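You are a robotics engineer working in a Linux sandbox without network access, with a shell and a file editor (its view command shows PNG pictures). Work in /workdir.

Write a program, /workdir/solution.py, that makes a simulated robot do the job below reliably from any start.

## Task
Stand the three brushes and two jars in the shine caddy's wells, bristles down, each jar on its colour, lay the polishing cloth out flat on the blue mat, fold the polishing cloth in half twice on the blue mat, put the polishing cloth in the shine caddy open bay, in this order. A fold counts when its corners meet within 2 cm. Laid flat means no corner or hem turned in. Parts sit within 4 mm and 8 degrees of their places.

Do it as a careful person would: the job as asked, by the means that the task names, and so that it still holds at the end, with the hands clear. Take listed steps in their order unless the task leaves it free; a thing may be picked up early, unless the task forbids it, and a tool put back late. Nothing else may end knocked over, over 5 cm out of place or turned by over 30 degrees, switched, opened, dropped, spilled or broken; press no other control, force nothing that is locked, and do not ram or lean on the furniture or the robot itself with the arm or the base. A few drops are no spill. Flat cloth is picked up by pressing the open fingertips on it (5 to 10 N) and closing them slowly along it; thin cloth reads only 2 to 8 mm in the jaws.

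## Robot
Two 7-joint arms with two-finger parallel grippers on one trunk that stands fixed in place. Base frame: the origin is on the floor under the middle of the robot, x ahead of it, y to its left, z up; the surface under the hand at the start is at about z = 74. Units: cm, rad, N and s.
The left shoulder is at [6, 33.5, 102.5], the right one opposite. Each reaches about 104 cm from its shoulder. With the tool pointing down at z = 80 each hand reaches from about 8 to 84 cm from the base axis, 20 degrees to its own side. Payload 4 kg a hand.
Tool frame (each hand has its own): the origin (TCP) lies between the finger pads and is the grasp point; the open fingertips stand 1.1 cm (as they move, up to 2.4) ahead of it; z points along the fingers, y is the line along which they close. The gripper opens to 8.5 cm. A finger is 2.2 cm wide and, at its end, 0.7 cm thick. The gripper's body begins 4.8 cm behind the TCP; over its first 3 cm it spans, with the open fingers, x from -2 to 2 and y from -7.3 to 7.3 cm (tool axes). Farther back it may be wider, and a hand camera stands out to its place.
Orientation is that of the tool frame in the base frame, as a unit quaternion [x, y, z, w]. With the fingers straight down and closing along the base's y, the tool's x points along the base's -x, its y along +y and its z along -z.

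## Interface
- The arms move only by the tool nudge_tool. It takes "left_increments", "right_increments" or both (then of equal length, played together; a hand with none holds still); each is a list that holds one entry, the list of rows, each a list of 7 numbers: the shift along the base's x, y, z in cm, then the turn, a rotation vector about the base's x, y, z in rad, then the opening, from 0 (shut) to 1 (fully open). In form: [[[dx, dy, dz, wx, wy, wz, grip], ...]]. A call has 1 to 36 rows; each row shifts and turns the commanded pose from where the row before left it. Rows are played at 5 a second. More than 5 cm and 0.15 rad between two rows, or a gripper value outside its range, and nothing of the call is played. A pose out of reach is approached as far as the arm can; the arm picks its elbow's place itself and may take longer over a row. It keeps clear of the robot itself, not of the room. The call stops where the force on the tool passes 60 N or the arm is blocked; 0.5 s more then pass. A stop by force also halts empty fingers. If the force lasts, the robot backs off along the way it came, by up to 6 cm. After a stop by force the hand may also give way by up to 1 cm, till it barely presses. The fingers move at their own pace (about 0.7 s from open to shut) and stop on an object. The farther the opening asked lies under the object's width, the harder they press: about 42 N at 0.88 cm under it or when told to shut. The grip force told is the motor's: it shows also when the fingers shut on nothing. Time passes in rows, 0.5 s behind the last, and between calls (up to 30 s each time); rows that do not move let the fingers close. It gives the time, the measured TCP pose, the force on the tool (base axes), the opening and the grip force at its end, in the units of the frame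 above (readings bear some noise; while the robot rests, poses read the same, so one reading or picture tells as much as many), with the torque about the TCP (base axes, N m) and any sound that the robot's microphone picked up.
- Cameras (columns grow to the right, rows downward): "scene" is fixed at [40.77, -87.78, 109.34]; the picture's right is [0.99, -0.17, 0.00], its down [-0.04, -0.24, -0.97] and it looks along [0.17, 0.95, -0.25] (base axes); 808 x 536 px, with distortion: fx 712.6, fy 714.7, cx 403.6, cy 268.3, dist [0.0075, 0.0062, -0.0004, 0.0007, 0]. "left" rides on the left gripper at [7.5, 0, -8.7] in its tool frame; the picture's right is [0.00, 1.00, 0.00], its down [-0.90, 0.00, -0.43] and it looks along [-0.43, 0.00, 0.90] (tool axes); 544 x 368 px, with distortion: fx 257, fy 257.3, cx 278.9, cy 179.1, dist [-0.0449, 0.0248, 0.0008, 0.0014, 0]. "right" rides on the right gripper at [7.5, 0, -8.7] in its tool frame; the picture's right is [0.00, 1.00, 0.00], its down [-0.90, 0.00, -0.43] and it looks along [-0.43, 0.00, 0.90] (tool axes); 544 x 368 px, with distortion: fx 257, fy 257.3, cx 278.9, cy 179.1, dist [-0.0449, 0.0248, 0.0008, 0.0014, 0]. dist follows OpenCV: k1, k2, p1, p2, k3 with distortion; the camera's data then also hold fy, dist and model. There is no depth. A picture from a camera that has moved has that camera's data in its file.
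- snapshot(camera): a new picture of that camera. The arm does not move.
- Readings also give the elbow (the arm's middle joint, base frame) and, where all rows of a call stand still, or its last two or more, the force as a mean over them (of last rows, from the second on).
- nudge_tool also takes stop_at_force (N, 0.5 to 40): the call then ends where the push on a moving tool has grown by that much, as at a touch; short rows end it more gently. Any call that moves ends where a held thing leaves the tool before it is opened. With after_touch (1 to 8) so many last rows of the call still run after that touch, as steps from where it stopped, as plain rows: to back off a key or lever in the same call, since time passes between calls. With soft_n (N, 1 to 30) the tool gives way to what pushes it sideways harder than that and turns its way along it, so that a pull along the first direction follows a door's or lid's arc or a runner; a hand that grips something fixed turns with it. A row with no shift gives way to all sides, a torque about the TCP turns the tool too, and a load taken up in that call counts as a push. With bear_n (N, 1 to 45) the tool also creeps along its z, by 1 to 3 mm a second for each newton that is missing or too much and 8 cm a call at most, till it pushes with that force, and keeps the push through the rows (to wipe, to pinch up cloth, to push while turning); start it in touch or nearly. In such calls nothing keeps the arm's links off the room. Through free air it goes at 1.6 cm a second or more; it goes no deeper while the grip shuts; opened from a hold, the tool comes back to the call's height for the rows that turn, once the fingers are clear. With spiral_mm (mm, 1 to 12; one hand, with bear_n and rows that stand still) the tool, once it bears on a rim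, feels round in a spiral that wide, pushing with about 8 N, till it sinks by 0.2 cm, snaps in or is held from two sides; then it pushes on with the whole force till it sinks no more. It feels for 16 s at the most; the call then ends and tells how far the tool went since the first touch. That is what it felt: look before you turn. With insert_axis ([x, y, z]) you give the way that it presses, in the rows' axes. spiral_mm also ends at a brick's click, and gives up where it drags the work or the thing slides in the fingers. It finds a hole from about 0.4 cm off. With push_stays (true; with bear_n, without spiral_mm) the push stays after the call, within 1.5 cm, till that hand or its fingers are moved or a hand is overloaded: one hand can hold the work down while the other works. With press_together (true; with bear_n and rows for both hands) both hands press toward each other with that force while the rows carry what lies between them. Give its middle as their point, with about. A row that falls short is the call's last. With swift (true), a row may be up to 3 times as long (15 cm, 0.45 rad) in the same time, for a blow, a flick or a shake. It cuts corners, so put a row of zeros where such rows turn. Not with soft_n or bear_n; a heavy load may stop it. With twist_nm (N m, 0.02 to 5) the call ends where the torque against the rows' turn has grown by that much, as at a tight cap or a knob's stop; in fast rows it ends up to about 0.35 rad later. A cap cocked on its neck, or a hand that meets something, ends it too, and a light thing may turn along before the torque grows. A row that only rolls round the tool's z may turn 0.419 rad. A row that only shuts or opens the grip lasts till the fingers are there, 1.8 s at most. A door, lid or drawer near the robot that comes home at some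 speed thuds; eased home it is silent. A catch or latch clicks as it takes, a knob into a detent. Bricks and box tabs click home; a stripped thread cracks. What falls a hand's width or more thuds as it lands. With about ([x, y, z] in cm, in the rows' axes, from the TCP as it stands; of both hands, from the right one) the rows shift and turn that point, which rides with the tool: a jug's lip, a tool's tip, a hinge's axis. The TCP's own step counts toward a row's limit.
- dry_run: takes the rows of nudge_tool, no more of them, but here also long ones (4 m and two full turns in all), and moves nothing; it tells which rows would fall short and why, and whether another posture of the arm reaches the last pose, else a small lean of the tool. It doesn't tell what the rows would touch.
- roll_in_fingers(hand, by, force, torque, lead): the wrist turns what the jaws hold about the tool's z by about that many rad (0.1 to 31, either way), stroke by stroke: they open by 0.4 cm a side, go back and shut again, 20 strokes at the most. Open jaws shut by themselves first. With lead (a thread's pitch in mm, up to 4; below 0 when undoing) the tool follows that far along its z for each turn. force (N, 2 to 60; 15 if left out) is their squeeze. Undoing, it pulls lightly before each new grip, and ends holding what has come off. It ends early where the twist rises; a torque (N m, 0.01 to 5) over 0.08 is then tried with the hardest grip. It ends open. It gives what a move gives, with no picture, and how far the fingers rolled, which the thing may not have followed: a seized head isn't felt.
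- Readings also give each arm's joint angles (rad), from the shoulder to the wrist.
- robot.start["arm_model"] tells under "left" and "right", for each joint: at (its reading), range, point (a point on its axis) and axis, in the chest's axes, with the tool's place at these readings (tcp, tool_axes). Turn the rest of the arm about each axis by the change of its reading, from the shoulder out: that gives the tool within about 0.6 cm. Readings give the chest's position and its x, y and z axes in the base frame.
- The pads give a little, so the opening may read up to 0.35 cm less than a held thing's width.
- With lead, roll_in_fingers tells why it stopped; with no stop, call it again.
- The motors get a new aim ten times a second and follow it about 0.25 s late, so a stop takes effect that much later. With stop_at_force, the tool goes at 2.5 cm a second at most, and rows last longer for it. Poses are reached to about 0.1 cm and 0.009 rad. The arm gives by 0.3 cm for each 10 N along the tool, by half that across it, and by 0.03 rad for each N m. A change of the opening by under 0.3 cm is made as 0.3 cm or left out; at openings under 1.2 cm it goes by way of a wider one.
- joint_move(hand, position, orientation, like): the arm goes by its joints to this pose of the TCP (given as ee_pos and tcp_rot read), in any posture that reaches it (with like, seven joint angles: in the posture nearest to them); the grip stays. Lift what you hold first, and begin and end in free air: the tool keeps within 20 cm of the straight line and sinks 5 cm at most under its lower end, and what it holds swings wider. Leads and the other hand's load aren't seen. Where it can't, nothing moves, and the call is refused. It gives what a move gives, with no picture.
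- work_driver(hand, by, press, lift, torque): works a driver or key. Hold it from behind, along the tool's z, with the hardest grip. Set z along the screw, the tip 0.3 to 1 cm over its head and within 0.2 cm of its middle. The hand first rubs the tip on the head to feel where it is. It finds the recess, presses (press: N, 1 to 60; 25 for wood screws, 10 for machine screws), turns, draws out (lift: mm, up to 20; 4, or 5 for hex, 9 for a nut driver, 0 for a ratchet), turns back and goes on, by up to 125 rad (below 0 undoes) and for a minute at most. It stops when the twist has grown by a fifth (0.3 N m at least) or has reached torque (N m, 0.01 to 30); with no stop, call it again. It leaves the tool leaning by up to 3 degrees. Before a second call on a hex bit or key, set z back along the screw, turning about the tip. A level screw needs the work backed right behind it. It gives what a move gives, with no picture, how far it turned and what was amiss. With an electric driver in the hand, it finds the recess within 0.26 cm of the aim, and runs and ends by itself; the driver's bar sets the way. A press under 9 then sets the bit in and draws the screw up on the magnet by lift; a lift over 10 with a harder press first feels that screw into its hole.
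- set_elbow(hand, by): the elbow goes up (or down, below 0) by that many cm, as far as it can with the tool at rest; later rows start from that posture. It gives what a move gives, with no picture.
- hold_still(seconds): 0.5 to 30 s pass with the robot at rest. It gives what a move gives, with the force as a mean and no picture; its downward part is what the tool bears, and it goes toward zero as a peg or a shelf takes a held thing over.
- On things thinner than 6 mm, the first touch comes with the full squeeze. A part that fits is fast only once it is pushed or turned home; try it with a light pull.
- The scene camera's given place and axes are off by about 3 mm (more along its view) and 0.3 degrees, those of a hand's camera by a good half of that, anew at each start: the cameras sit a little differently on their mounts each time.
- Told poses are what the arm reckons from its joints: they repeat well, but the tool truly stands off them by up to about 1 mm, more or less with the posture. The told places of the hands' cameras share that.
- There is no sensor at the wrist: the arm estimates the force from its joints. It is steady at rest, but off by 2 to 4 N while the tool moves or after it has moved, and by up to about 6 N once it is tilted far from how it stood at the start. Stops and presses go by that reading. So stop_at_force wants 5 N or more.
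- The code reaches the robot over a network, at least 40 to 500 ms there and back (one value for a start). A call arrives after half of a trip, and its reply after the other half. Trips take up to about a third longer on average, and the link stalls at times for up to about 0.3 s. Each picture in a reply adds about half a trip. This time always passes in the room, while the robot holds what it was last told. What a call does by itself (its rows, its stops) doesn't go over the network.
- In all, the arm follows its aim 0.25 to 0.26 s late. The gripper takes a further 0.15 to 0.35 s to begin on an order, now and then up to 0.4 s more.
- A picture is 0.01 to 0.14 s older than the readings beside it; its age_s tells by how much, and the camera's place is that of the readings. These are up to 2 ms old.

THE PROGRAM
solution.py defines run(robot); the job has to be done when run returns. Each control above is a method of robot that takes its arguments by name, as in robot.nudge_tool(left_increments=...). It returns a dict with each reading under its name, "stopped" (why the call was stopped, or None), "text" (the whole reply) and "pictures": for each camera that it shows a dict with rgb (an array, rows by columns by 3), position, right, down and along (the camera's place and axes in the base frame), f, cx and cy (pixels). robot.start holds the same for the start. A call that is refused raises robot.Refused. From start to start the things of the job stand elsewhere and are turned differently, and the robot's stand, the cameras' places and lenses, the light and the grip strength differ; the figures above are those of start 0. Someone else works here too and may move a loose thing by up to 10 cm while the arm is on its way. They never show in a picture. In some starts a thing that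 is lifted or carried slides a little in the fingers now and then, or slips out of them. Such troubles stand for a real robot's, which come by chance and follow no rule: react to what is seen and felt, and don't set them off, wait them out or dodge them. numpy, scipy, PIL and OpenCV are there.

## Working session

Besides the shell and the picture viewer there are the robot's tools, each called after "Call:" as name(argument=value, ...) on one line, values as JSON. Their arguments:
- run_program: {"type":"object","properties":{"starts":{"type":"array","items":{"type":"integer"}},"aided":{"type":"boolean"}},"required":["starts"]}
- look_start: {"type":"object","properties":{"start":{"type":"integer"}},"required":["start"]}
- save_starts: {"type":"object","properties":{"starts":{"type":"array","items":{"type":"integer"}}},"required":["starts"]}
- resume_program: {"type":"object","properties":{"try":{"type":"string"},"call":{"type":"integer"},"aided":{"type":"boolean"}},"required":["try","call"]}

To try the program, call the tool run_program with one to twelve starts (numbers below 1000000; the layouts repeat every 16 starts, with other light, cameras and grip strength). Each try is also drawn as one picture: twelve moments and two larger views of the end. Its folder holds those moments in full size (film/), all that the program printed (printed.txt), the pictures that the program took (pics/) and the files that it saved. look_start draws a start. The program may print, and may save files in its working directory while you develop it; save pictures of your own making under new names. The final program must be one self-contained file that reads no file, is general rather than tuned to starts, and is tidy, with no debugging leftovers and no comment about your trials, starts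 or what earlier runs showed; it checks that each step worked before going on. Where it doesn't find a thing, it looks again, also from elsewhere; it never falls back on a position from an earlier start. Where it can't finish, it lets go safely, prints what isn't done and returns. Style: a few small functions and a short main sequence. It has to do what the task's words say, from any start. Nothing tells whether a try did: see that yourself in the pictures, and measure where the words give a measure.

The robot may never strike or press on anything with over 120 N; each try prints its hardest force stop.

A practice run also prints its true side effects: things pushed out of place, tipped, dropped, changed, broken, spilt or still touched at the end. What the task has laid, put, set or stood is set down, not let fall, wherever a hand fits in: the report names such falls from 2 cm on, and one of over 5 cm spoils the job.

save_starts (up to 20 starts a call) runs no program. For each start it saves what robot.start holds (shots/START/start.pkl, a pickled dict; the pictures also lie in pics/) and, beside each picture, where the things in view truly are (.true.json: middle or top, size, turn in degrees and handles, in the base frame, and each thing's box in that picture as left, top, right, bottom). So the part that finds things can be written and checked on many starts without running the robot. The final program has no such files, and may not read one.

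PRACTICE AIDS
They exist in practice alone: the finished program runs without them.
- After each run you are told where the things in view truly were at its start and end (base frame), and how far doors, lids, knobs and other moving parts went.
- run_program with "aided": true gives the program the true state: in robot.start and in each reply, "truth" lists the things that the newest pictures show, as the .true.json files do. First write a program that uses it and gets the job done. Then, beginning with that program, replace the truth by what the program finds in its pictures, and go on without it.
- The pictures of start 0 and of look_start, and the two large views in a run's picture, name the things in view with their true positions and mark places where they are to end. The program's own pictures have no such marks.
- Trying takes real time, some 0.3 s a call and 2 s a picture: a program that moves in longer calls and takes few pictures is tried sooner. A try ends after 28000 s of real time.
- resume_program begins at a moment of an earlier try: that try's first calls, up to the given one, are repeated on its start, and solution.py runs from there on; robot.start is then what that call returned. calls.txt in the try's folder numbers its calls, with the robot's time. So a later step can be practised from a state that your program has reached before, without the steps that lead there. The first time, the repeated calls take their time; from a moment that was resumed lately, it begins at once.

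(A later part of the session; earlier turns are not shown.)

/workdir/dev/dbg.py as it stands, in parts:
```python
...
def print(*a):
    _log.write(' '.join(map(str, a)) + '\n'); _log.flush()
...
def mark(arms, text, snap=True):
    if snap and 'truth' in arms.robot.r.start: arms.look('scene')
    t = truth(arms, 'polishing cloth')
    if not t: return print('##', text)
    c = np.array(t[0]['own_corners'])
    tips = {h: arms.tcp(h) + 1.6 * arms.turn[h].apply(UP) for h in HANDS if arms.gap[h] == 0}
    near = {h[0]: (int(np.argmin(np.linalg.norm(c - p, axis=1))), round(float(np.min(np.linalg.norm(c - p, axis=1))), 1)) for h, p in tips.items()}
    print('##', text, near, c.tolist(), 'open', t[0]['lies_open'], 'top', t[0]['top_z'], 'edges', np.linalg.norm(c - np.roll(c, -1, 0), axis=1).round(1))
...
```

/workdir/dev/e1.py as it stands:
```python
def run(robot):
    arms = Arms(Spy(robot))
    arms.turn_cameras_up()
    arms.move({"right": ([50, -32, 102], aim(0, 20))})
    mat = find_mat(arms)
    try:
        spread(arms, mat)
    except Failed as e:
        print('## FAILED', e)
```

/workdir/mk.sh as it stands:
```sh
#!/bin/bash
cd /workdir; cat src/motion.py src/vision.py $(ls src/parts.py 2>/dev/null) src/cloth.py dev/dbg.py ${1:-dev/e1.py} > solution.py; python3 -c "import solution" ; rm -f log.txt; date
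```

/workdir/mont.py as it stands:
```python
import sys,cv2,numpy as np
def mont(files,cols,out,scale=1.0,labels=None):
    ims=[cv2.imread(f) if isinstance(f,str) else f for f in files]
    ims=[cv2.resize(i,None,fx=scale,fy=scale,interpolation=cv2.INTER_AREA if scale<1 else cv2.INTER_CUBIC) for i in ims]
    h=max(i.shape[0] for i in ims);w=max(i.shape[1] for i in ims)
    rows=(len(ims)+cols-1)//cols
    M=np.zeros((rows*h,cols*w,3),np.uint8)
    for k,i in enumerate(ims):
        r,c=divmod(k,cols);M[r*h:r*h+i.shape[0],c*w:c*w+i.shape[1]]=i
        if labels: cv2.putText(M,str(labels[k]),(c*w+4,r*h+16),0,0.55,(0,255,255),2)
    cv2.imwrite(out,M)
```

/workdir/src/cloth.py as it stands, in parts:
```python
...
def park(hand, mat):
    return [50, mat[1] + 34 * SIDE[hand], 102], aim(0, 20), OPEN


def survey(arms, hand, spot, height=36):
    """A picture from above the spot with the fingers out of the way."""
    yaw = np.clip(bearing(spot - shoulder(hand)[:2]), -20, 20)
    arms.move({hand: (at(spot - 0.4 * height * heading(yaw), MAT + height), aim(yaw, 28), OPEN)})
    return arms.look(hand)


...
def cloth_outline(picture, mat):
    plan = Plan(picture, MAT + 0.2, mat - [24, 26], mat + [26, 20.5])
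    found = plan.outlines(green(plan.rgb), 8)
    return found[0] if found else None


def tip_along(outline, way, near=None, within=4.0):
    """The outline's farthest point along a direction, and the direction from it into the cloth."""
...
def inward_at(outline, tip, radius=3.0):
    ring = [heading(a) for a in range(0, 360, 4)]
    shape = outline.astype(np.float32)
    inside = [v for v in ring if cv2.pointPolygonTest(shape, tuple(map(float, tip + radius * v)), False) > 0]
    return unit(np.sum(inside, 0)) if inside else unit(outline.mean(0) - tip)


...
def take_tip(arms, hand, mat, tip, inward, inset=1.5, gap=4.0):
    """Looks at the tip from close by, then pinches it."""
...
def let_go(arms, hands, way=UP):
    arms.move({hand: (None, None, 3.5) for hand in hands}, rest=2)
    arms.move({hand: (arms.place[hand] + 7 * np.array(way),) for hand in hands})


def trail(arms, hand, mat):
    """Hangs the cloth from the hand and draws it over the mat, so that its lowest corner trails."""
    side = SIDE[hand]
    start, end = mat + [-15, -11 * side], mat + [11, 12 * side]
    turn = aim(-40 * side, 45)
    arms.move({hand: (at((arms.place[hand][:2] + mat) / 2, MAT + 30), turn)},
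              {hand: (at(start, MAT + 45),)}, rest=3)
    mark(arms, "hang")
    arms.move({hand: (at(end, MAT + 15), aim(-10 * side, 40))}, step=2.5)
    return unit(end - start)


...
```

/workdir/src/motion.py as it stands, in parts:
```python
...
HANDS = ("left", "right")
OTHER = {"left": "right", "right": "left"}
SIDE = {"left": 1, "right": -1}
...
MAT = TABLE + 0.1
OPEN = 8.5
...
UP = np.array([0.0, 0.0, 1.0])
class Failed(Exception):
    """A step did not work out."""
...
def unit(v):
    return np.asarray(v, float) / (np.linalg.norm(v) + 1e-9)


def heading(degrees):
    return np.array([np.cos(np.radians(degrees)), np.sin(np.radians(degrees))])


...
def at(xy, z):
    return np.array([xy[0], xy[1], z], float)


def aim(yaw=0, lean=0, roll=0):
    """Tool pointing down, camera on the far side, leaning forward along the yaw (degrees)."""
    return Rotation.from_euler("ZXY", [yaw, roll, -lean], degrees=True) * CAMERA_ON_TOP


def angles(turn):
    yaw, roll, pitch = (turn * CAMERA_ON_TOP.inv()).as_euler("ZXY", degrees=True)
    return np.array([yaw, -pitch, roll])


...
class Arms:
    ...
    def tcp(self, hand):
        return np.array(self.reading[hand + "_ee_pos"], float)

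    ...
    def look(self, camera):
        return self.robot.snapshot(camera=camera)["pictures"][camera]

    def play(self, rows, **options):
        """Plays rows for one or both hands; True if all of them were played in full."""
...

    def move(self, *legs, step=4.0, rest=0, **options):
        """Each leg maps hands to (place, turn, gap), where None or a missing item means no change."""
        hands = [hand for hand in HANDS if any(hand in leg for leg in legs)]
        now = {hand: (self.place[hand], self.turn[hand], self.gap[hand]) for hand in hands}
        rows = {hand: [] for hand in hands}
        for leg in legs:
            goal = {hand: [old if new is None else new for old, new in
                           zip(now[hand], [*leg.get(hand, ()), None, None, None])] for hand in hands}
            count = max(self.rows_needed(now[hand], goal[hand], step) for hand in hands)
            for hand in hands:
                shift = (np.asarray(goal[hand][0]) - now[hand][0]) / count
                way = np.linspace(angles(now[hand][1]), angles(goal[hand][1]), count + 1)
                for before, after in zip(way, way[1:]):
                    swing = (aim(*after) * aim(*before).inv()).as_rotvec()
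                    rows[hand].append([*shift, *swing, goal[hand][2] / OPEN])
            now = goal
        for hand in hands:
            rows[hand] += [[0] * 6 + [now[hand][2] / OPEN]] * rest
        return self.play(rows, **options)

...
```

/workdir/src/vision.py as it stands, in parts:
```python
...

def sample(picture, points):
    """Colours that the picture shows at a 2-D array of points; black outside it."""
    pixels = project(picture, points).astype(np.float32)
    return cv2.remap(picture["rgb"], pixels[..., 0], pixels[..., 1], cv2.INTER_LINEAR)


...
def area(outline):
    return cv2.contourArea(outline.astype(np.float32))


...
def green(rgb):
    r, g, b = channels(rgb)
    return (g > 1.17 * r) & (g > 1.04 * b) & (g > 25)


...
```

```bash
cd /workdir; head -4 runs/008_start5/log.txt | cut -c1-220; python3 -c "
import pickle
for i in range(16):
    d=pickle.load(open(f'shots/{i}/start.pkl','rb')); print(i,d['left_joint angles'],d['right_joint angles'])
"; tail -12 runs/008_start12/log.txt | cut -c1-200; python3 - <<'E'
from mont import *
import glob
f=[]
for s in (2,12): f+=sorted(glob.glob(f'runs/008_start{s}/pics/*.png'))[3:]
mont([cv2.resize(cv2.imread(x),(544,368)) for x in f],4,'v/a.png',0.7,[x[14:-4] for x in f])
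E
```

```text
[1] t=1.8/2 l p=[53.93, 6.47, 106.54] a=[-112, 0, 0] f=[0.8, -0.6, 0.3] gap=8.52 gf=0.1 r p=[47.87, -34.71, 108.53] a=[125, 0, 0] f=[3.0, 1.2, 1.4] gap=8.52 gf=0.2
   !! ['right hand out of reach, approached as far as the arm can: row 3 (row 3: joint 6, 7 at its end (1 is at the shoulder); short by 0.1 cm and 0.209 rad)']
[2] t=2.7/3 r p=[47.82, -34.8, 108.47] a=[125, 0, 0] f=[3.3, 0.7, 1.3] gap=8.52 gf=0.1
   !! ['right hand out of reach, approached as far as the arm can: row 1 (row 1: joint 6, 7 at its end (1 is at the shoulder); short by 0.4 cm and 0.14 rad)']
0 [-0.054, 0.504, -0.602, 1.414, 0.286, 1.312, 2.578] [-0.524, 0.595, -1.059, 1.431, 0.518, 1.414, 2.602]
1 [-0.079, 0.496, -0.665, 1.332, 0.304, 1.414, 2.569] [-0.482, 0.518, -1.1, 1.473, 0.464, 1.429, 2.513]
2 [0.325, 0.625, -0.394, 0.951, 0.225, 1.602, 2.498] [-0.712, 0.663, -1.457, 1.581, 0.66, 1.492, 2.365]
3 [-0.415, 0.695, -1.229, 1.497, 0.66, 1.41, 2.297] [-0.375, 0.517, -1.007, 1.419, 0.435, 1.442, 2.513]
4 [-0.005, 0.271, -0.567, 1.468, 0.145, 1.443, 2.58] [-0.482, 0.705, -1.047, 1.375, 0.606, 1.4, 2.583]
5 [0.321, 0.62, -0.394, 0.97, 0.225, 1.587, 2.498] [0.799, 0.457, 1.328, 1.457, -0.443, 1.566, -2.639]
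6 [-0.063, 0.548, -0.721, 1.319, 0.358, 1.403, 2.498] [0.494, 0.386, 0.942, 1.484, -0.312, 1.429, -2.684]
7 [0.12, 0.7, -0.731, 1.199, 0.452, 1.4, 2.337] [-0.761, 0.557, -1.429, 1.484, 0.548, 1.569, 2.494]
8 [0.063, 0.501, -0.476, 1.356, 0.229, 1.337, 2.601] [0.682, 0.571, 1.381, 1.618, -0.562, 1.426, -2.389]
9 [0.014, 0.583, -0.665, 1.312, 0.354, 1.363, 2.473] [-0.632, 0.632, -1.379, 1.52, 0.62, 1.499, 2.386]
10 [0.202, 0.632, -0.497, 1.232, 0.293, 1.347, 2.459] [0.415, 0.579, 0.911, 1.325, -0.45, 1.447, -2.674]
11 [0.037, 0.581, -0.672, 1.234, 0.354, 1.443, 2.47] [-0.894, 0.593, -1.438, 1.522, 0.59, 1.536, 2.599]
12 [0.19, 0.623, -0.494, 1.257, 0.291, 1.33, 2.47] [-0.632, 0.333, -1.278, 1.562, 0.321, 1.484, 2.482]
13 [0.246, 0.429, -0.478, 1.422, 0.199, 1.337, 2.409] [-0.803, 0.679, -1.536, 1.625, 0.681, 1.506, 2.365]
14 [0.185, 0.614, -0.49, 1.251, 0.279, 1.344, 2.478] [-0.604, 0.688, -1.103, 1.459, 0.616, 1.37, 2.613]
15 [-0.065, 0.354, -0.74, 1.487, 0.237, 1.395, 2.457] [-0.473, 0.548, -1.147, 1.447, 0.499, 1.463, 2.473]
## hang {'l': (0, 3.0)} [[55.2, -1.8, 116.3], [57.3, -3.2, 108.5], [57.5, -2.9, 95.0], [58.0, 0.1, 103.3]] open 0.11 top 121.9 edges [ 8.2 13.5  8.8 13.4]
[14] t=29.9/65 l p=[81.86, 19.74, 89.14] a=[-10, 40, 0] f=[0.9, 0.6, -0.3] gap=0.36 gf=13.9
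[15] t=33.5/75 r p=[60.48, -1.52, 94.17] a=[41, 25, 0] f=[0.4, 1.5, -1.8] gap=8.51 gf=0.1
[16] snap right
[17] t=37.1/85 r p=[73.5, 13.37, 85.52] a=[24, 22, 0] f=[-0.7, 1.9, -2.1] gap=4.0 gf=0.1
[18] snap right
   tip [71.9 12.7] [0.91 0.41] refined (array([71.4, 11.9]), array([ 0.98, -0.17])) [24. 22.  0.]
[19] t=39.6/92 r p=[73.12, 12.7, 78.99] a=[25, 24, -1] f=[-4.4, 6.0, 12.5] gap=4.0 gf=0.1
[20] t=42.5/100 STOP r p=[73.25, 12.49, 77.91] a=[25, 26, -1] f=[-3.1, -0.8, 3.7] gap=4.0 gf=0.0
   touch 1.44
[21] t=44.2/104 r p=[73.16, 12.48, 78.02] a=[25, 25, -1] f=[-1.1, 1.7, 1.8] gap=0.0 gf=28.2
## FAILED P2
```

View /workdir/v/a.png

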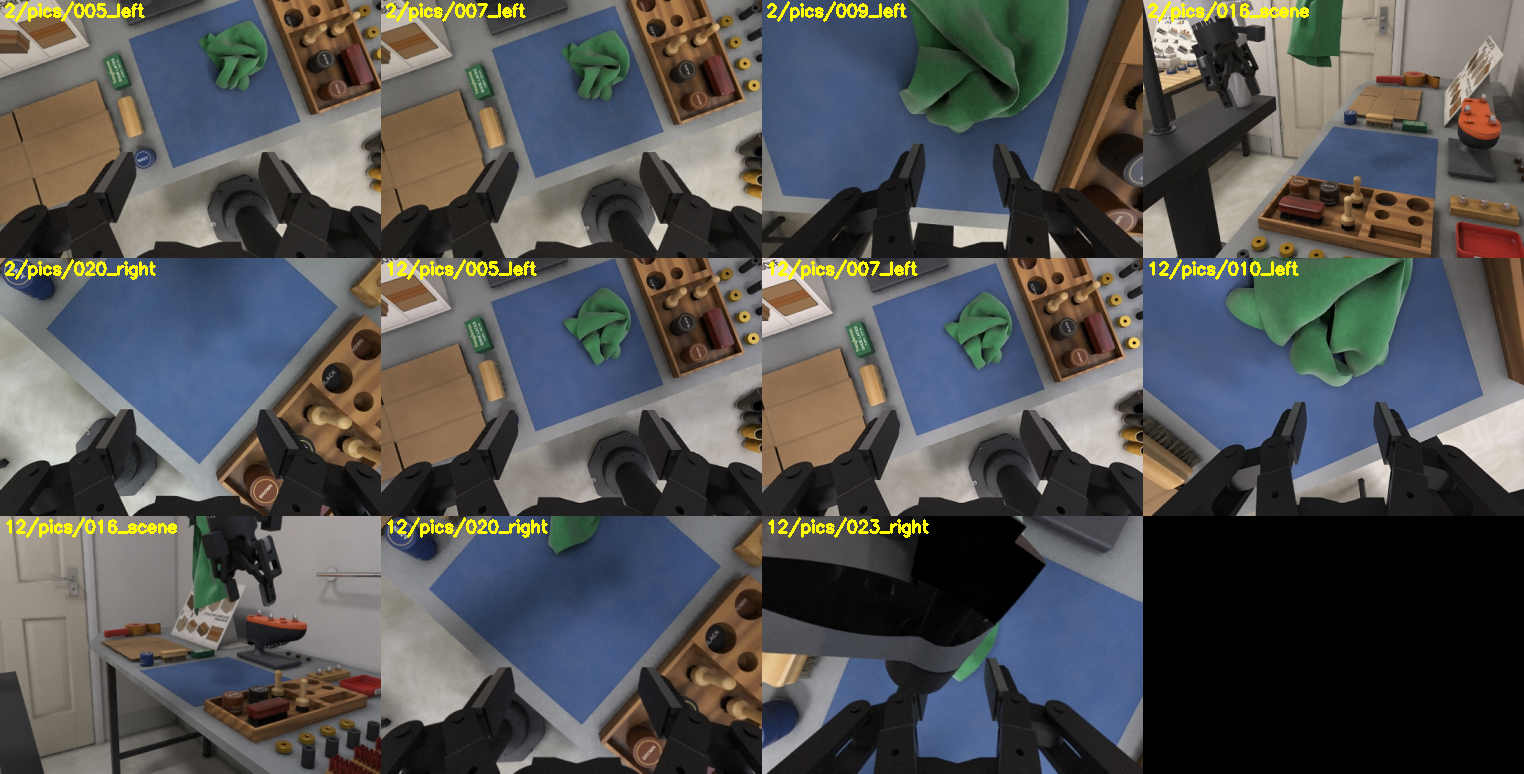

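```bash
cd /workdir; grep '^##' runs/008_start14/log.txt | cut -c1-190; python3 - <<'E'
from mont import *
import glob
f=sorted(glob.glob(f'runs/008_start14/pics/*.png'))[5:]
print(len(f))
f=f[:24]
mont([cv2.resize(cv2.imread(x),(544,368)) for x in f],5,'v/a.png',0.7,[x[-13:-4] for x in f])
E
```

```text
## hang {'l': (0, 2.9)} [[54.8, -7.8, 116.1], [53.9, -6.4, 93.0], [64.7, -4.6, 85.0], [56.1, -10.0, 100.3]] open 0.12 top 120.1 edges [23.2 13.6 18.4 16. ]
## took tip right {'l': (0, 2.9), 'r': (1, 0.8)} [[80.6, 14.8, 86.1], [73.1, 1.9, 75.9], [71.3, 0.7, 74.6], [78.6, 7.6, 75.5]] open 0.23 top 89.9 edges [18.1  2.5 10.1 13. ]
## hang {'r': (1, 0.9)} [[49.7, 17.4, 91.5], [56.6, 14.6, 118.9], [55.8, 13.9, 116.6], [57.3, 19.1, 106.1]] open 0.1 top 120.1 edges [28.4  2.5 11.8 16.5]
## took tip left {'l': (0, 1.6), 'r': (1, 1.0)} [[68.7, 8.4, 75.5], [82.9, -9.0, 88.8], [81.7, -9.1, 86.5], [80.5, 0.4, 77.7]] open 0.19 top 89.9 edges [26.1  2.6 13.  14.4]
## diagonal 31.6 {'l': (0, 1.7), 'r': (1, 1.3)} [[60.1, 18.9, 99.4], [61.7, -12.1, 101.0], [60.1, -12.8, 98.4], [61.4, -1.0, 93.6]] open 0.25 top 101.9 edges [31.1  3.1 12.8 20.8]
## hang {'l': (0, 1.6)} [[55.7, -7.4, 117.2], [55.2, -4.9, 92.8], [60.0, -9.4, 83.0], [55.2, -11.1, 98.4]] open 0.09 top 119.9 edges [24.5 11.8 16.2 19.2]
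## took tip right {'l': (0, 1.6), 'r': (2, 1.2)} [[81.5, 15.4, 87.2], [70.1, 2.0, 74.4], [68.1, -3.8, 75.4], [76.9, 6.0, 74.4]] open 0.3 top 89.8 edges [21.8  6.2 13.2 16.5]
## diagonal 41.4 {'l': (0, 1.7), 'r': (2, 1.4)} [[60.4, 24.0, 99.2], [62.3, -4.9, 94.1], [60.5, -17.8, 100.0], [63.7, 8.3, 84.2]] open 0.16 top 101.8 edges [29.4 14.3 30.7 22. ]
## laid diagonal {'l': (0, 1.7), 'r': (2, 1.4)} [[81.4, 23.5, 84.3], [83.6, -5.1, 79.2], [81.6, -17.6, 85.2], [77.0, 8.3, 74.7]] open 0.19 top 87.0 edges [29.1 14.  28.3 18.5]
## tips [(array([81.9, -9.3]), array([0.24, 0.97])), (array([81. , 16.4]), array([ 0.81, -0.59]))] {'r': (2, 1.3)} [[81.0, 16.7, 74.2], [82.4, -10.2, 74.5], [81.7, -17.6, 85.3], [77.1, 7.2, 
## took side {'l': (1, 3.6), 'r': (2, 1.5)} [[81.4, 15.3, 74.2], [81.4, -11.3, 74.6], [82.0, -17.6, 86.0], [77.6, 6.6, 74.7]] open 0.3 top 86.0 edges [26.6 13.  27.1  9.5]
## edge 11.5 {'l': (1, 3.8), 'r': (2, 1.5)} [[63.4, 11.0, 83.8], [68.3, 8.0, 107.1], [70.1, -2.5, 112.5], [68.3, 7.7, 88.2]] open 0.12 top 112.5 edges [24.  11.9 26.4  7.4]
## laid {'l': (1, 3.3), 'r': (2, 1.5)} [[71.6, 9.0, 74.2], [54.1, 8.0, 74.2], [56.3, -2.1, 77.9], [72.4, 10.2, 74.5]] open 0.26 top 78.4 edges [17.5 11.  20.5  1.5]
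## end {} [[71.6, 9.0, 74.2], [53.5, 8.3, 74.2], [54.8, -3.2, 74.6], [72.4, 10.3, 74.5]] open 0.28 top 78.7 edges [18.1 11.6 22.2  1.6]
26
```

View /workdir/v/a.png

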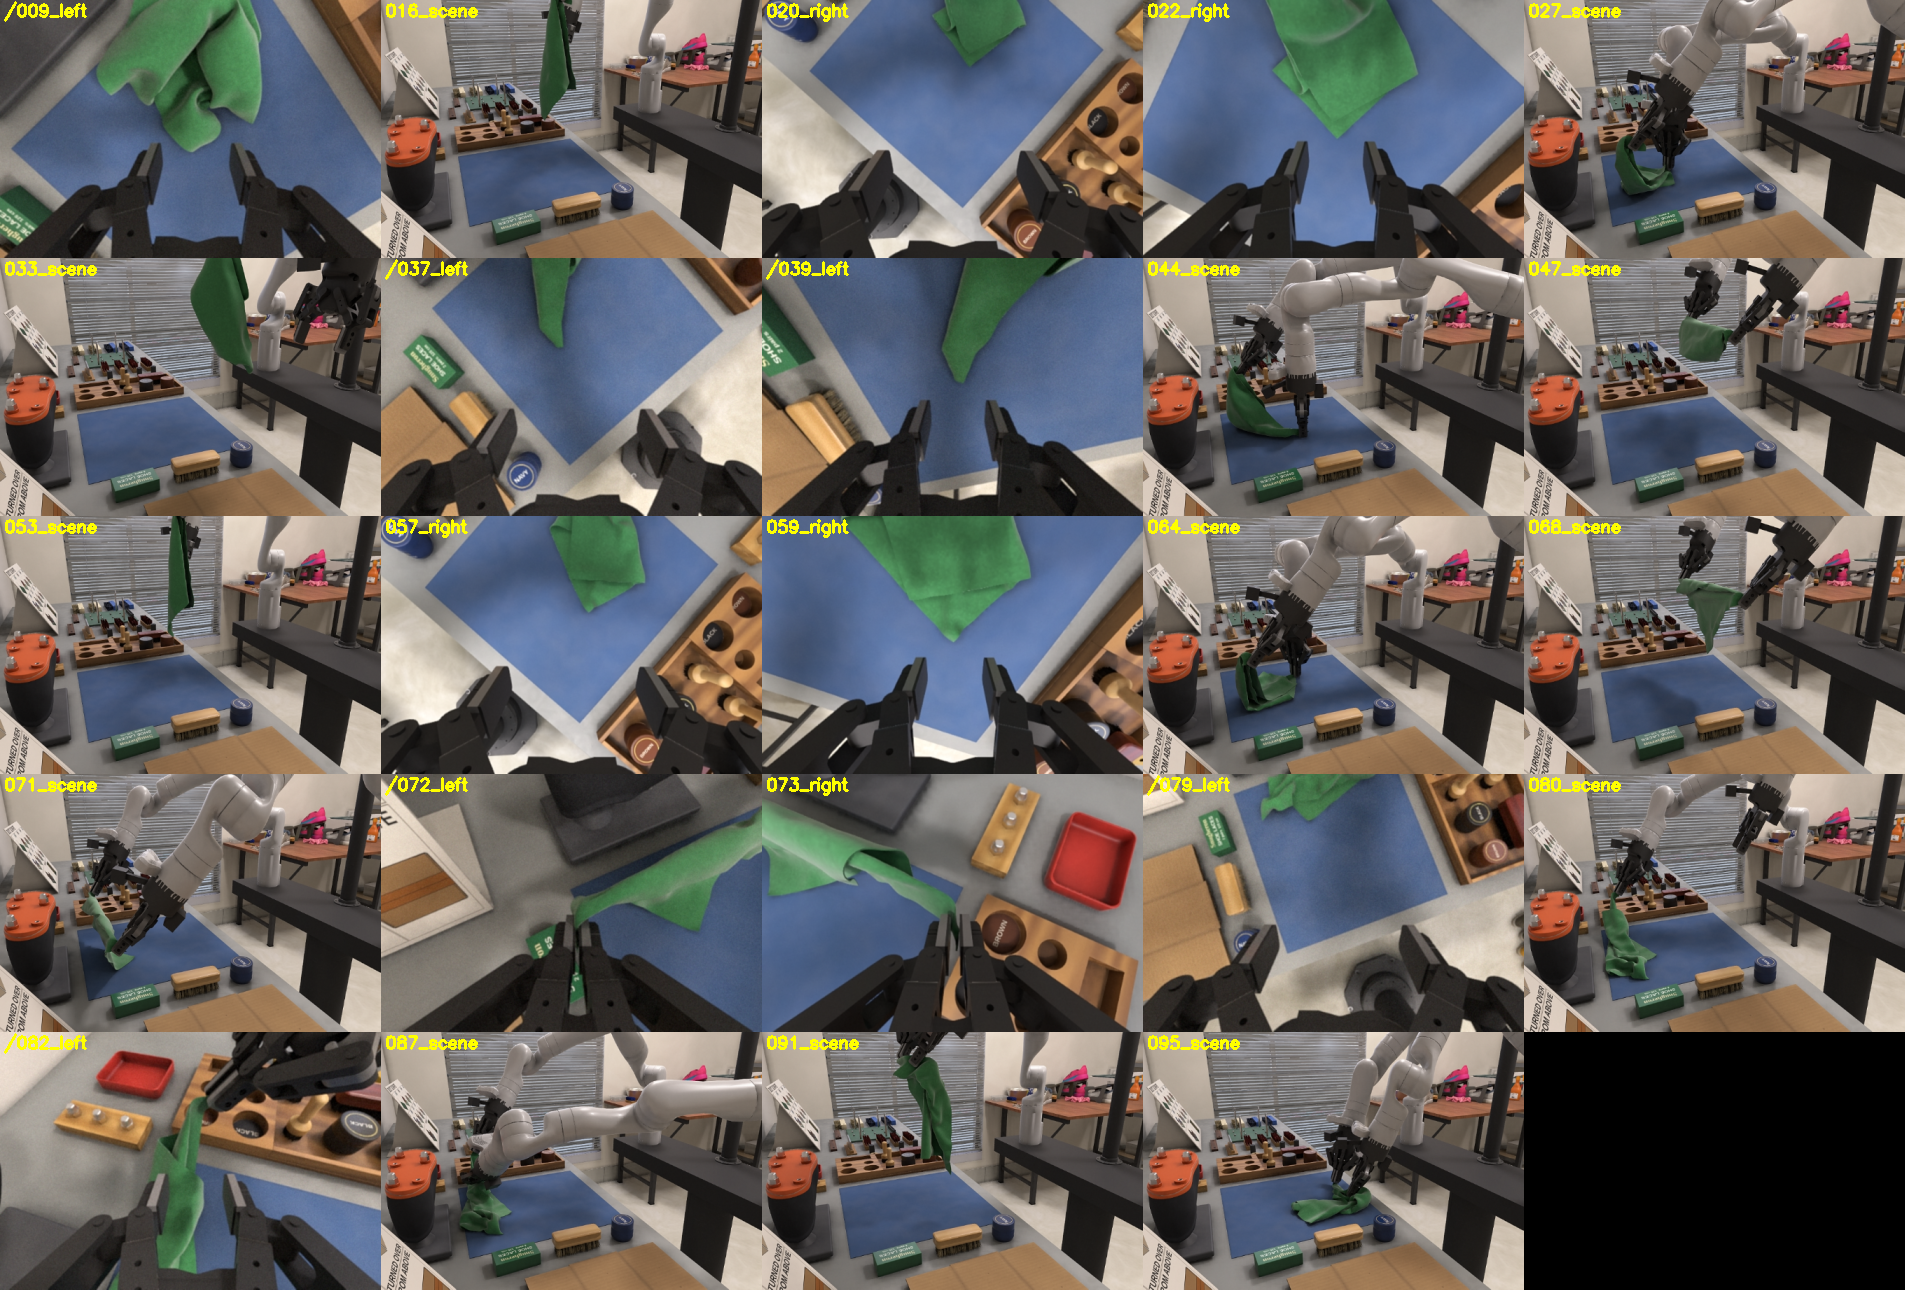

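```bash
cd /workdir; python3 - <<'E'
s=open('src/motion.py').read()
old=s[s.index("    def move(self"):]
new='''    def move(self, *legs, step=4.0, ease=False, rest=0, **options):
        """Each leg maps hands to (place, turn, gap), where None or a missing item means no change."""
        hands = [hand for hand in HANDS if any(hand in leg for leg in legs)]
        now = {hand: (self.place[hand], self.turn[hand], self.gap[hand]) for hand in hands}
        rows = {hand: [] for hand in hands}
        for leg in legs:
            goal = {hand: [old if new is None else new for old, new in
                           zip(now[hand], [*leg.get(hand, ()), None, None, None])] for hand in hands}
            count = max(self.rows_needed(now[hand], goal[hand], step) for hand in hands)
            share = np.linspace(0, 1, int(np.ceil(count * (1.6 if ease else 1))) + 1)
            if ease:
                share = (1 - np.cos(np.pi * share)) / 2
            for hand in hands:
                rows[hand] += self.rows_between(now[hand], goal[hand], share)
            now = goal
        for hand in hands:
            rows[hand] += [[0] * 6 + [now[hand][2] / OPEN]] * rest
        return self.play(rows, **options)

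    @staticmethod
    def rows_needed(start, goal, step):
        yaw, lean, roll = np.abs(angles(goal[1]) - angles(start[1]))
        return max(1, np.linalg.norm(np.subtract(goal[0], start[0])) / step, (np.hypot(yaw, lean) + roll) / 8.2)

    @staticmethod
    def rows_between(start, goal, share):
        shifts = np.outer(np.diff(share), np.subtract(goal[0], start[0]))
        turns = [aim(*((1 - s) * angles(start[1]) + s * angles(goal[1]))) for s in share]
        return [[*shift, *(after * before.inv()).as_rotvec(), goal[2] / OPEN]
                for shift, before, after in zip(shifts, turns, turns[1:])]

    def turn_cameras_up(self):
        """Half a turn of each wrist, the way its joint allows, so that leaning lifts the camera."""
        self.play({hand: [[0, 0, 0, 0, 0, np.sign(self.reading[hand + "_joint angles"][6]) * SIDE[hand] * np.pi / 8, 1]] * 8
                   for hand in HANDS})

'''
s=s.replace(old,new)
open('src/motion.py','w').write(s)

s=open('src/vision.py').read()
s=s.replace('''def sample(picture''','''def rays(picture, pixels):
    """Unit directions in the base frame of the lines of sight through the pixels."""
    lens = np.array([[picture["f"], 0, picture["cx"]], [0, picture["fy"], picture["cy"]], [0, 0, 1]])
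    flat = cv2.undistortPoints(np.asarray(pixels, float).reshape(-1, 1, 2), lens, np.asarray(picture["dist"], float))
    sight = flat[:, 0] @ np.array([picture["right"], picture["down"]]) + picture["along"]
    return sight / np.linalg.norm(sight, axis=1, keepdims=True)


def sample(picture''')
open('src/vision.py','w').write(s)

s=open('src/cloth.py').read()
s=s.replace('''    return [50, mat[1] + 34 * SIDE[hand], 102], aim(0, 20), OPEN
''','''    """Beside the mat, looking across it."""
    return [50, mat[1] + 30 * SIDE[hand], 96], aim(-60 * SIDE[hand], 72), OPEN
''')
s=s[:s.index("def trail(arms")]+'''def hang(arms, hand, mat):
    """Lifts the cloth clear of the mat; the length that hangs from the hand, as the other hand sees it."""
    side, other = SIDE[hand], OTHER[hand]
    top = at(mat + [-16, -7 * side], MAT + 45)
    arms.move({hand: (top, aim(-45 * side, 45)), other: park(other, mat)}, ease=True, rest=4)
    picture = arms.look(other)
    across = unit(np.cross(top - picture["position"], UP))
    side_way, height = np.meshgrid(np.arange(-12, 12, 0.25), np.arange(MAT + 1, MAT + 34, 0.25))
    seen = green(sample(picture, at(top, 0) + side_way[..., None] * across + height[..., None] * UP))
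    count, labels, stats, _ = cv2.connectedComponentsWithStats(seen.astype(np.uint8))
    patches = [k for k in range(1, count) if stats[k, cv2.CC_STAT_AREA] > 100]
    if not patches:
        return 12.0
    highest = max(patches, key=lambda k: height[labels == k].max())
    return top[2] - height[labels == highest].min()


def trail(arms, hand, length, height):
    """Draws the hanging cloth over the mat, so that its lowest corner trails; the way it went."""
    way = unit([0.85, 0.5 * SIDE[hand]])
    start = arms.place[hand][:2]
    first = at(start, MAT + min(length + 2, 45))
    drop = first[2] - MAT - height
    total = min(drop + 15, 39)
    arms.move({hand: (first,)}, ease=True)
    arms.move({hand: (at(start + 0.55 * total * way, first[2] - 0.4 * drop),)},
              {hand: (at(start + total * way, MAT + height), aim(-50 * SIDE[hand], 40))}, step=2)
    return way


def take_trailing_tip(arms, hand, mat, way):
    yaw = -45 * SIDE[hand]
    arms.move({hand: (at(mat - [8, 0] - 8 * heading(yaw), MAT + 22), aim(yaw, 28), OPEN)})
    outline = cloth_outline(arms.look(hand), mat)
    if outline is None:
        return False
    return take_tip(arms, hand, mat, *tip_along(outline, -way))


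def carry(centre, span, lean, yaw=25):
    return {hand: (centre + [0, SIDE[hand] * span / 2, 0], aim(-yaw * SIDE[hand], lean)) for hand in HANDS}


def stretch(arms, centre, slack_span, full_span, lean=40):
    """Brings both hands side by side and draws them apart until the cloth is taut; their distance."""
    arms.move(carry(centre, slack_span, lean), ease=True)
    arms.move(carry(centre, full_span, lean), step=0.4, stop_at_force=5)
    return np.linalg.norm(arms.tcp("left") - arms.tcp("right"))


def sharpest_tip(outline, way):
    """The most pointed part of the outline on the side that faces the given way."""
    inside = cv2.fillPoly(np.zeros((600, 600), np.uint8), [np.round((outline - outline.mean(0)) * 10 + 300).astype(np.int32)], 1)
    disc = cv2.getStructuringElement(cv2.MORPH_ELLIPSE, (61, 61)).astype(np.float32)
    share = cv2.filter2D(inside.astype(np.float32), -1, disc / disc.sum())
    cells = np.round((outline - outline.mean(0)) * 10 + 300).astype(int)
    facing = np.array([unit(p) @ way for p in outline - outline.mean(0)])
    tip = outline[np.argmin(share[cells[:, 1], cells[:, 0]] - 0.05 * facing + (facing < 0))]
    return tip, inward_at(outline, tip)


def spread(arms, mat):
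    outline = cloth_outline(survey(arms, "left", mat), mat)
    if not take_tip(arms, "left", mat, *sharpest_tip(outline, unit([-1, 0.7]))):
        raise Failed("P1")
    holder = "left"
    for turn in range(6):
        taker = OTHER[holder]
        length = hang(arms, holder, mat)
        mark(arms, f"hang {length:.1f}")
        if length < 30:
            way = trail(arms, holder, length, 4)
            let_go(arms, [holder])
            arms.move({holder: park(holder, mat)})
        else:
            way = trail(arms, holder, length, length - 18)
        if not take_trailing_tip(arms, taker, mat, way):
            raise Failed("P2")
        mark(arms, "took tip " + taker)
        if length >= 35:
            span = stretch(arms, at(mat + [2, 0], MAT + 26), 32, 45)
            mark(arms, f"diagonal {span:.1f}")
            if span > 38.5:
                break
        if length >= 30:
            arms.move({holder: (None, None, 4.0)}, rest=2)
        holder = taker
    arms.move(carry(at(mat + [14, 0], MAT + 21), span - 2, 42), ease=True, rest=2)
    arms.move(carry(at(mat + [-2, 0], MAT + 11), span - 3, 42), carry(at(mat + [-15, 0], MAT + 6), 29, 45), step=2)
    mark(arms, "laid diagonal")
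    found = [cloth_outline(arms.look(hand), mat) for hand in HANDS]
    tip, inward = tip_along(np.vstack([o for o in found if o is not None]), np.array([1.0, 0]))
    free = "right" if tip[1] > mat[1] else "left"
    let_go(arms, [free])
    outline = cloth_outline(survey(arms, free, mat + [0, 3 * SIDE[free]], 26), mat)
    tip, inward = tip_along(outline, np.array([1.0, 0]))
    mark(arms, f"tip {tip} {free}")
    if not take_tip(arms, free, mat, tip, inward):
        raise Failed("P4")
    mark(arms, "took side")
    span = stretch(arms, at(mat, MAT + 38), 20, 35)
    mark(arms, f"edge {span:.1f}")
    span -= 1.0
    arms.move(carry(at(mat + [16, 0], MAT + 34), span, 45), ease=True, rest=3)
    arms.move(carry(at(mat - [0, 0], MAT + 22), span, 35), carry(at(mat - [16, 0], MAT + 3.5), span, 25), step=2)
    mark(arms, "laid")
    let_go(arms, HANDS, [-0.5, 0, 1])
    arms.move({"right": park("right", mat)})
    outline = cloth_outline(survey(arms, "left", mat), mat)
    print("## area", area(outline), cv2.minAreaRect(outline.astype(np.float32)))
    mark(arms, "end")

'''
open('src/cloth.py','w').write(s)
E
python3 - <<'E'
import re
s=open('/workdir/src/motion.py').read()
# joint 7 falls on a positive turn about base z for the left arm, rises for the right (see logs)
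print(re.findall(r'np.sign.*',s))
E
grep -m1 -A3 "'left'" /dev/null; python3 -c "
import pickle
for i in (0,5):
    d=pickle.load(open(f'/workdir/shots/{i}/start.pkl','rb'))
    for h in ('left','right'): print(i,h,d['arm_model'][h]['axis'][6],d['arm_model'][h]['at'][6])
"; ./mk.sh
```

```text
['np.sign(self.reading[hand + "_joint angles"][6]) * SIDE[hand] * np.pi / 8, 1]] * 8']
0 left [-0.0005, 0.0, -1.0] 2.57733
0 right [-0.0008, 0.0015, 1.0] 2.60298
5 left [0.0, -0.0002, -1.0] 2.49774
5 right [-0.0021, 0.0001, 1.0] -2.63824
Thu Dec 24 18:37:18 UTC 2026
```

```bash
cd /workdir && ls && cat mk.sh && cat src/motion.py src/vision.py
```

```text
dev
mk.sh
mont.py
pics
runs
shots
show.py
solution.py
src
start0
v
#!/bin/bash
cd /workdir; cat src/motion.py src/vision.py $(ls src/parts.py 2>/dev/null) src/cloth.py dev/dbg.py ${1:-dev/e1.py} > solution.py; python3 -c "import solution" ; rm -f log.txt; date
import cv2
import numpy as np
from scipy.optimize import least_squares
from scipy.spatial.transform import Rotation

HANDS = ("left", "right")
OTHER = {"left": "right", "right": "left"}
SIDE = {"left": 1, "right": -1}
TABLE = 74.0
MAT = TABLE + 0.1
OPEN = 8.5
WRIST_TO_TCP = 30.95
WRIST_REACH = 71.5
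CAMERA_ON_TOP = Rotation.from_quat([1, 0, 0, 0])
UP = np.array([0.0, 0.0, 1.0])


class Failed(Exception):
    """A step did not work out."""


# ---------------------------------------------------------------- geometry

def unit(v):
    return np.asarray(v, float) / (np.linalg.norm(v) + 1e-9)


def heading(degrees):
    return np.array([np.cos(np.radians(degrees)), np.sin(np.radians(degrees))])


def bearing(v):
    return np.degrees(np.arctan2(v[1], v[0]))


def wrap(degrees, period=360):
    return (degrees + period / 2) % period - period / 2


def at(xy, z):
    return np.array([xy[0], xy[1], z], float)


def aim(yaw=0, lean=0, roll=0):
    """Tool pointing down, camera on the far side, leaning forward along the yaw (degrees)."""
    return Rotation.from_euler("ZXY", [yaw, roll, -lean], degrees=True) * CAMERA_ON_TOP


def angles(turn):
    yaw, roll, pitch = (turn * CAMERA_ON_TOP.inv()).as_euler("ZXY", degrees=True)
    return np.array([yaw, -pitch, roll])


def shoulder(hand):
    return np.array([6.0, 33.5 * SIDE[hand], 102.5])


def reaches(hand, point, turn):
    wrist = point - WRIST_TO_TCP * turn.apply(UP)
    return np.linalg.norm(wrist - shoulder(hand)) < WRIST_REACH


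def least_lean(hand, points, yaw, least=0):
    """The smallest lean with which the hand reaches all the points, or None."""
    for lean in range(least, 56):
        if all(reaches(hand, p, aim(yaw, lean)) for p in points):
            return lean
    return None


def tip_ahead(gap):
    """How far the fingertips stand ahead of the TCP at this opening."""
    return 2.4 - 1.3 * (gap / OPEN) ** 2


# ---------------------------------------------------------------- arms

class Arms:
    """Moves both hands along straight legs and keeps track of their commanded poses."""

    def __init__(self, robot):
        self.robot = robot
        self.reading = robot.start
        self.place, self.turn, self.gap = {}, {}, {}
        for hand in HANDS:
            self.sync(hand)
            self.gap[hand] = OPEN

    def sync(self, hand):
        self.place[hand] = self.tcp(hand)
        self.turn[hand] = Rotation.from_quat(self.reading[hand + "_tcp_rot"])

    def tcp(self, hand):
        return np.array(self.reading[hand + "_ee_pos"], float)

    def width(self, hand):
        return self.reading[hand + "_finger_gap"]

    def force(self, hand):
        return np.array(self.reading[hand + "_ft_force"], float)

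    def look(self, camera):
        return self.robot.snapshot(camera=camera)["pictures"][camera]

    def play(self, rows, **options):
        """Plays rows for one or both hands; True if all of them were played in full."""
        for first in range(0, len(next(iter(rows.values()))), 36):
            part = {hand: np.array(own[first:first + 36], float) for hand, own in rows.items()}
            self.reading = self.robot.nudge_tool(
                **{hand + "_increments": [own.tolist()] for hand, own in part.items()}, **options)
            cut = bool(self.reading["stopped"]) or "out of reach" in self.reading["text"]
            for hand, own in part.items():
                self.place[hand] = self.place[hand] + own[:, :3].sum(0)
                for row in own:
                    self.turn[hand] = Rotation.from_rotvec(row[3:6]) * self.turn[hand]
                self.gap[hand] = own[-1, 6] * OPEN
                if cut or np.linalg.norm(self.place[hand] - self.tcp(hand)) > 0.8:
                    self.sync(hand)
            if cut:
                return False
        return True

    def move(self, *legs, step=4.0, ease=False, rest=0, **options):
        """Each leg maps hands to (place, turn, gap), where None or a missing item means no change."""
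        hands = [hand for hand in HANDS if any(hand in leg for leg in legs)]
        now = {hand: (self.place[hand], self.turn[hand], self.gap[hand]) for hand in hands}
        rows = {hand: [] for hand in hands}
        for leg in legs:
            goal = {hand: [old if new is None else new for old, new in
                           zip(now[hand], [*leg.get(hand, ()), None, None, None])] for hand in hands}
            count = max(self.rows_needed(now[hand], goal[hand], step) for hand in hands)
            share = np.linspace(0, 1, int(np.ceil(count * (1.6 if ease else 1))) + 1)
            if ease:
                share = (1 - np.cos(np.pi * share)) / 2
            for hand in hands:
                rows[hand] += self.rows_between(now[hand], goal[hand], share)
            now = goal
        for hand in hands:
            rows[hand] += [[0] * 6 + [now[hand][2] / OPEN]] * rest
        return self.play(rows, **options)

    @staticmethod
    def rows_needed(start, goal, step):
        yaw, lean, roll = np.abs(angles(goal[1]) - angles(start[1]))
        return max(1, np.linalg.norm(np.subtract(goal[0], start[0])) / step, (np.hypot(yaw, lean) + roll) / 8.2)

    @staticmethod
    def rows_between(start, goal, share):
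        shifts = np.outer(np.diff(share), np.subtract(goal[0], start[0]))
        turns = [aim(*((1 - s) * angles(start[1]) + s * angles(goal[1]))) for s in share]
        return [[*shift, *(after * before.inv()).as_rotvec(), goal[2] / OPEN]
                for shift, before, after in zip(shifts, turns, turns[1:])]

    def turn_cameras_up(self):
        """Half a turn of each wrist, the way its joint allows, so that leaning lifts the camera."""
        self.play({hand: [[0, 0, 0, 0, 0, np.sign(self.reading[hand + "_joint angles"][6]) * SIDE[hand] * np.pi / 8, 1]] * 8
                   for hand in HANDS})


# ---------------------------------------------------------------- pictures

def project(picture, points):
    """Pixel coordinates of points given in the base frame."""
    ray = np.asarray(points, float) - picture["position"]
    depth = np.maximum(ray @ picture["along"], 1e-3)
    x = np.clip(ray @ picture["right"] / depth, -2, 2)
    y = np.clip(ray @ picture["down"] / depth, -2, 2)
    k1, k2, p1, p2, k3 = picture["dist"]
    r2 = x * x + y * y
    gain = 1 + r2 * (k1 + r2 * (k2 + r2 * k3))
    u = x * gain + 2 * p1 * x * y + p2 * (r2 + 2 * x * x)
    v = y * gain + 2 * p2 * x * y + p1 * (r2 + 2 * y * y)
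    return np.stack([picture["f"] * u + picture["cx"], picture["fy"] * v + picture["cy"]], -1)


def rays(picture, pixels):
    """Unit directions in the base frame of the lines of sight through the pixels."""
    lens = np.array([[picture["f"], 0, picture["cx"]], [0, picture["fy"], picture["cy"]], [0, 0, 1]])
    flat = cv2.undistortPoints(np.asarray(pixels, float).reshape(-1, 1, 2), lens, np.asarray(picture["dist"], float))
    sight = flat[:, 0] @ np.array([picture["right"], picture["down"]]) + picture["along"]
    return sight / np.linalg.norm(sight, axis=1, keepdims=True)


def sample(picture, points):
    """Colours that the picture shows at a 2-D array of points; black outside it."""
    pixels = project(picture, points).astype(np.float32)
    return cv2.remap(picture["rgb"], pixels[..., 0], pixels[..., 1], cv2.INTER_LINEAR)


class Plan:
    """A picture redrawn as a map of the level plane at height z."""

    def __init__(self, picture, z, low, high, cell=0.1):
        self.low, self.cell = np.array(low, float), cell
        x, y = np.meshgrid(np.arange(low[0], high[0], cell), np.arange(low[1], high[1], cell))
        self.xy = np.dstack([x, y])
        self.rgb = sample(picture, np.dstack([x, y, np.full_like(x, z)]))

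    def outlines(self, mask, least_area):
        """Outlines of the mask's patches in cm, the largest first."""
        mask = cv2.morphologyEx(mask.astype(np.uint8), cv2.MORPH_OPEN, np.ones((3, 3), np.uint8))
        found = cv2.findContours(mask, cv2.RETR_EXTERNAL, cv2.CHAIN_APPROX_NONE)[0]
        found = [c[:, 0] * self.cell + self.low for c in found]
        return sorted((c for c in found if area(c) > least_area), key=area, reverse=True)


def area(outline):
    return cv2.contourArea(outline.astype(np.float32))


def channels(rgb):
    return cv2.split(cv2.GaussianBlur(rgb, (0, 0), 1.0).astype(np.float32) + 4)


def green(rgb):
    r, g, b = channels(rgb)
    return (g > 1.17 * r) & (g > 1.04 * b) & (g > 25)


def blue(rgb):
    r, g, b = channels(rgb)
    return (b > 1.45 * r) & (b > 1.2 * g) & (b > 40)
```

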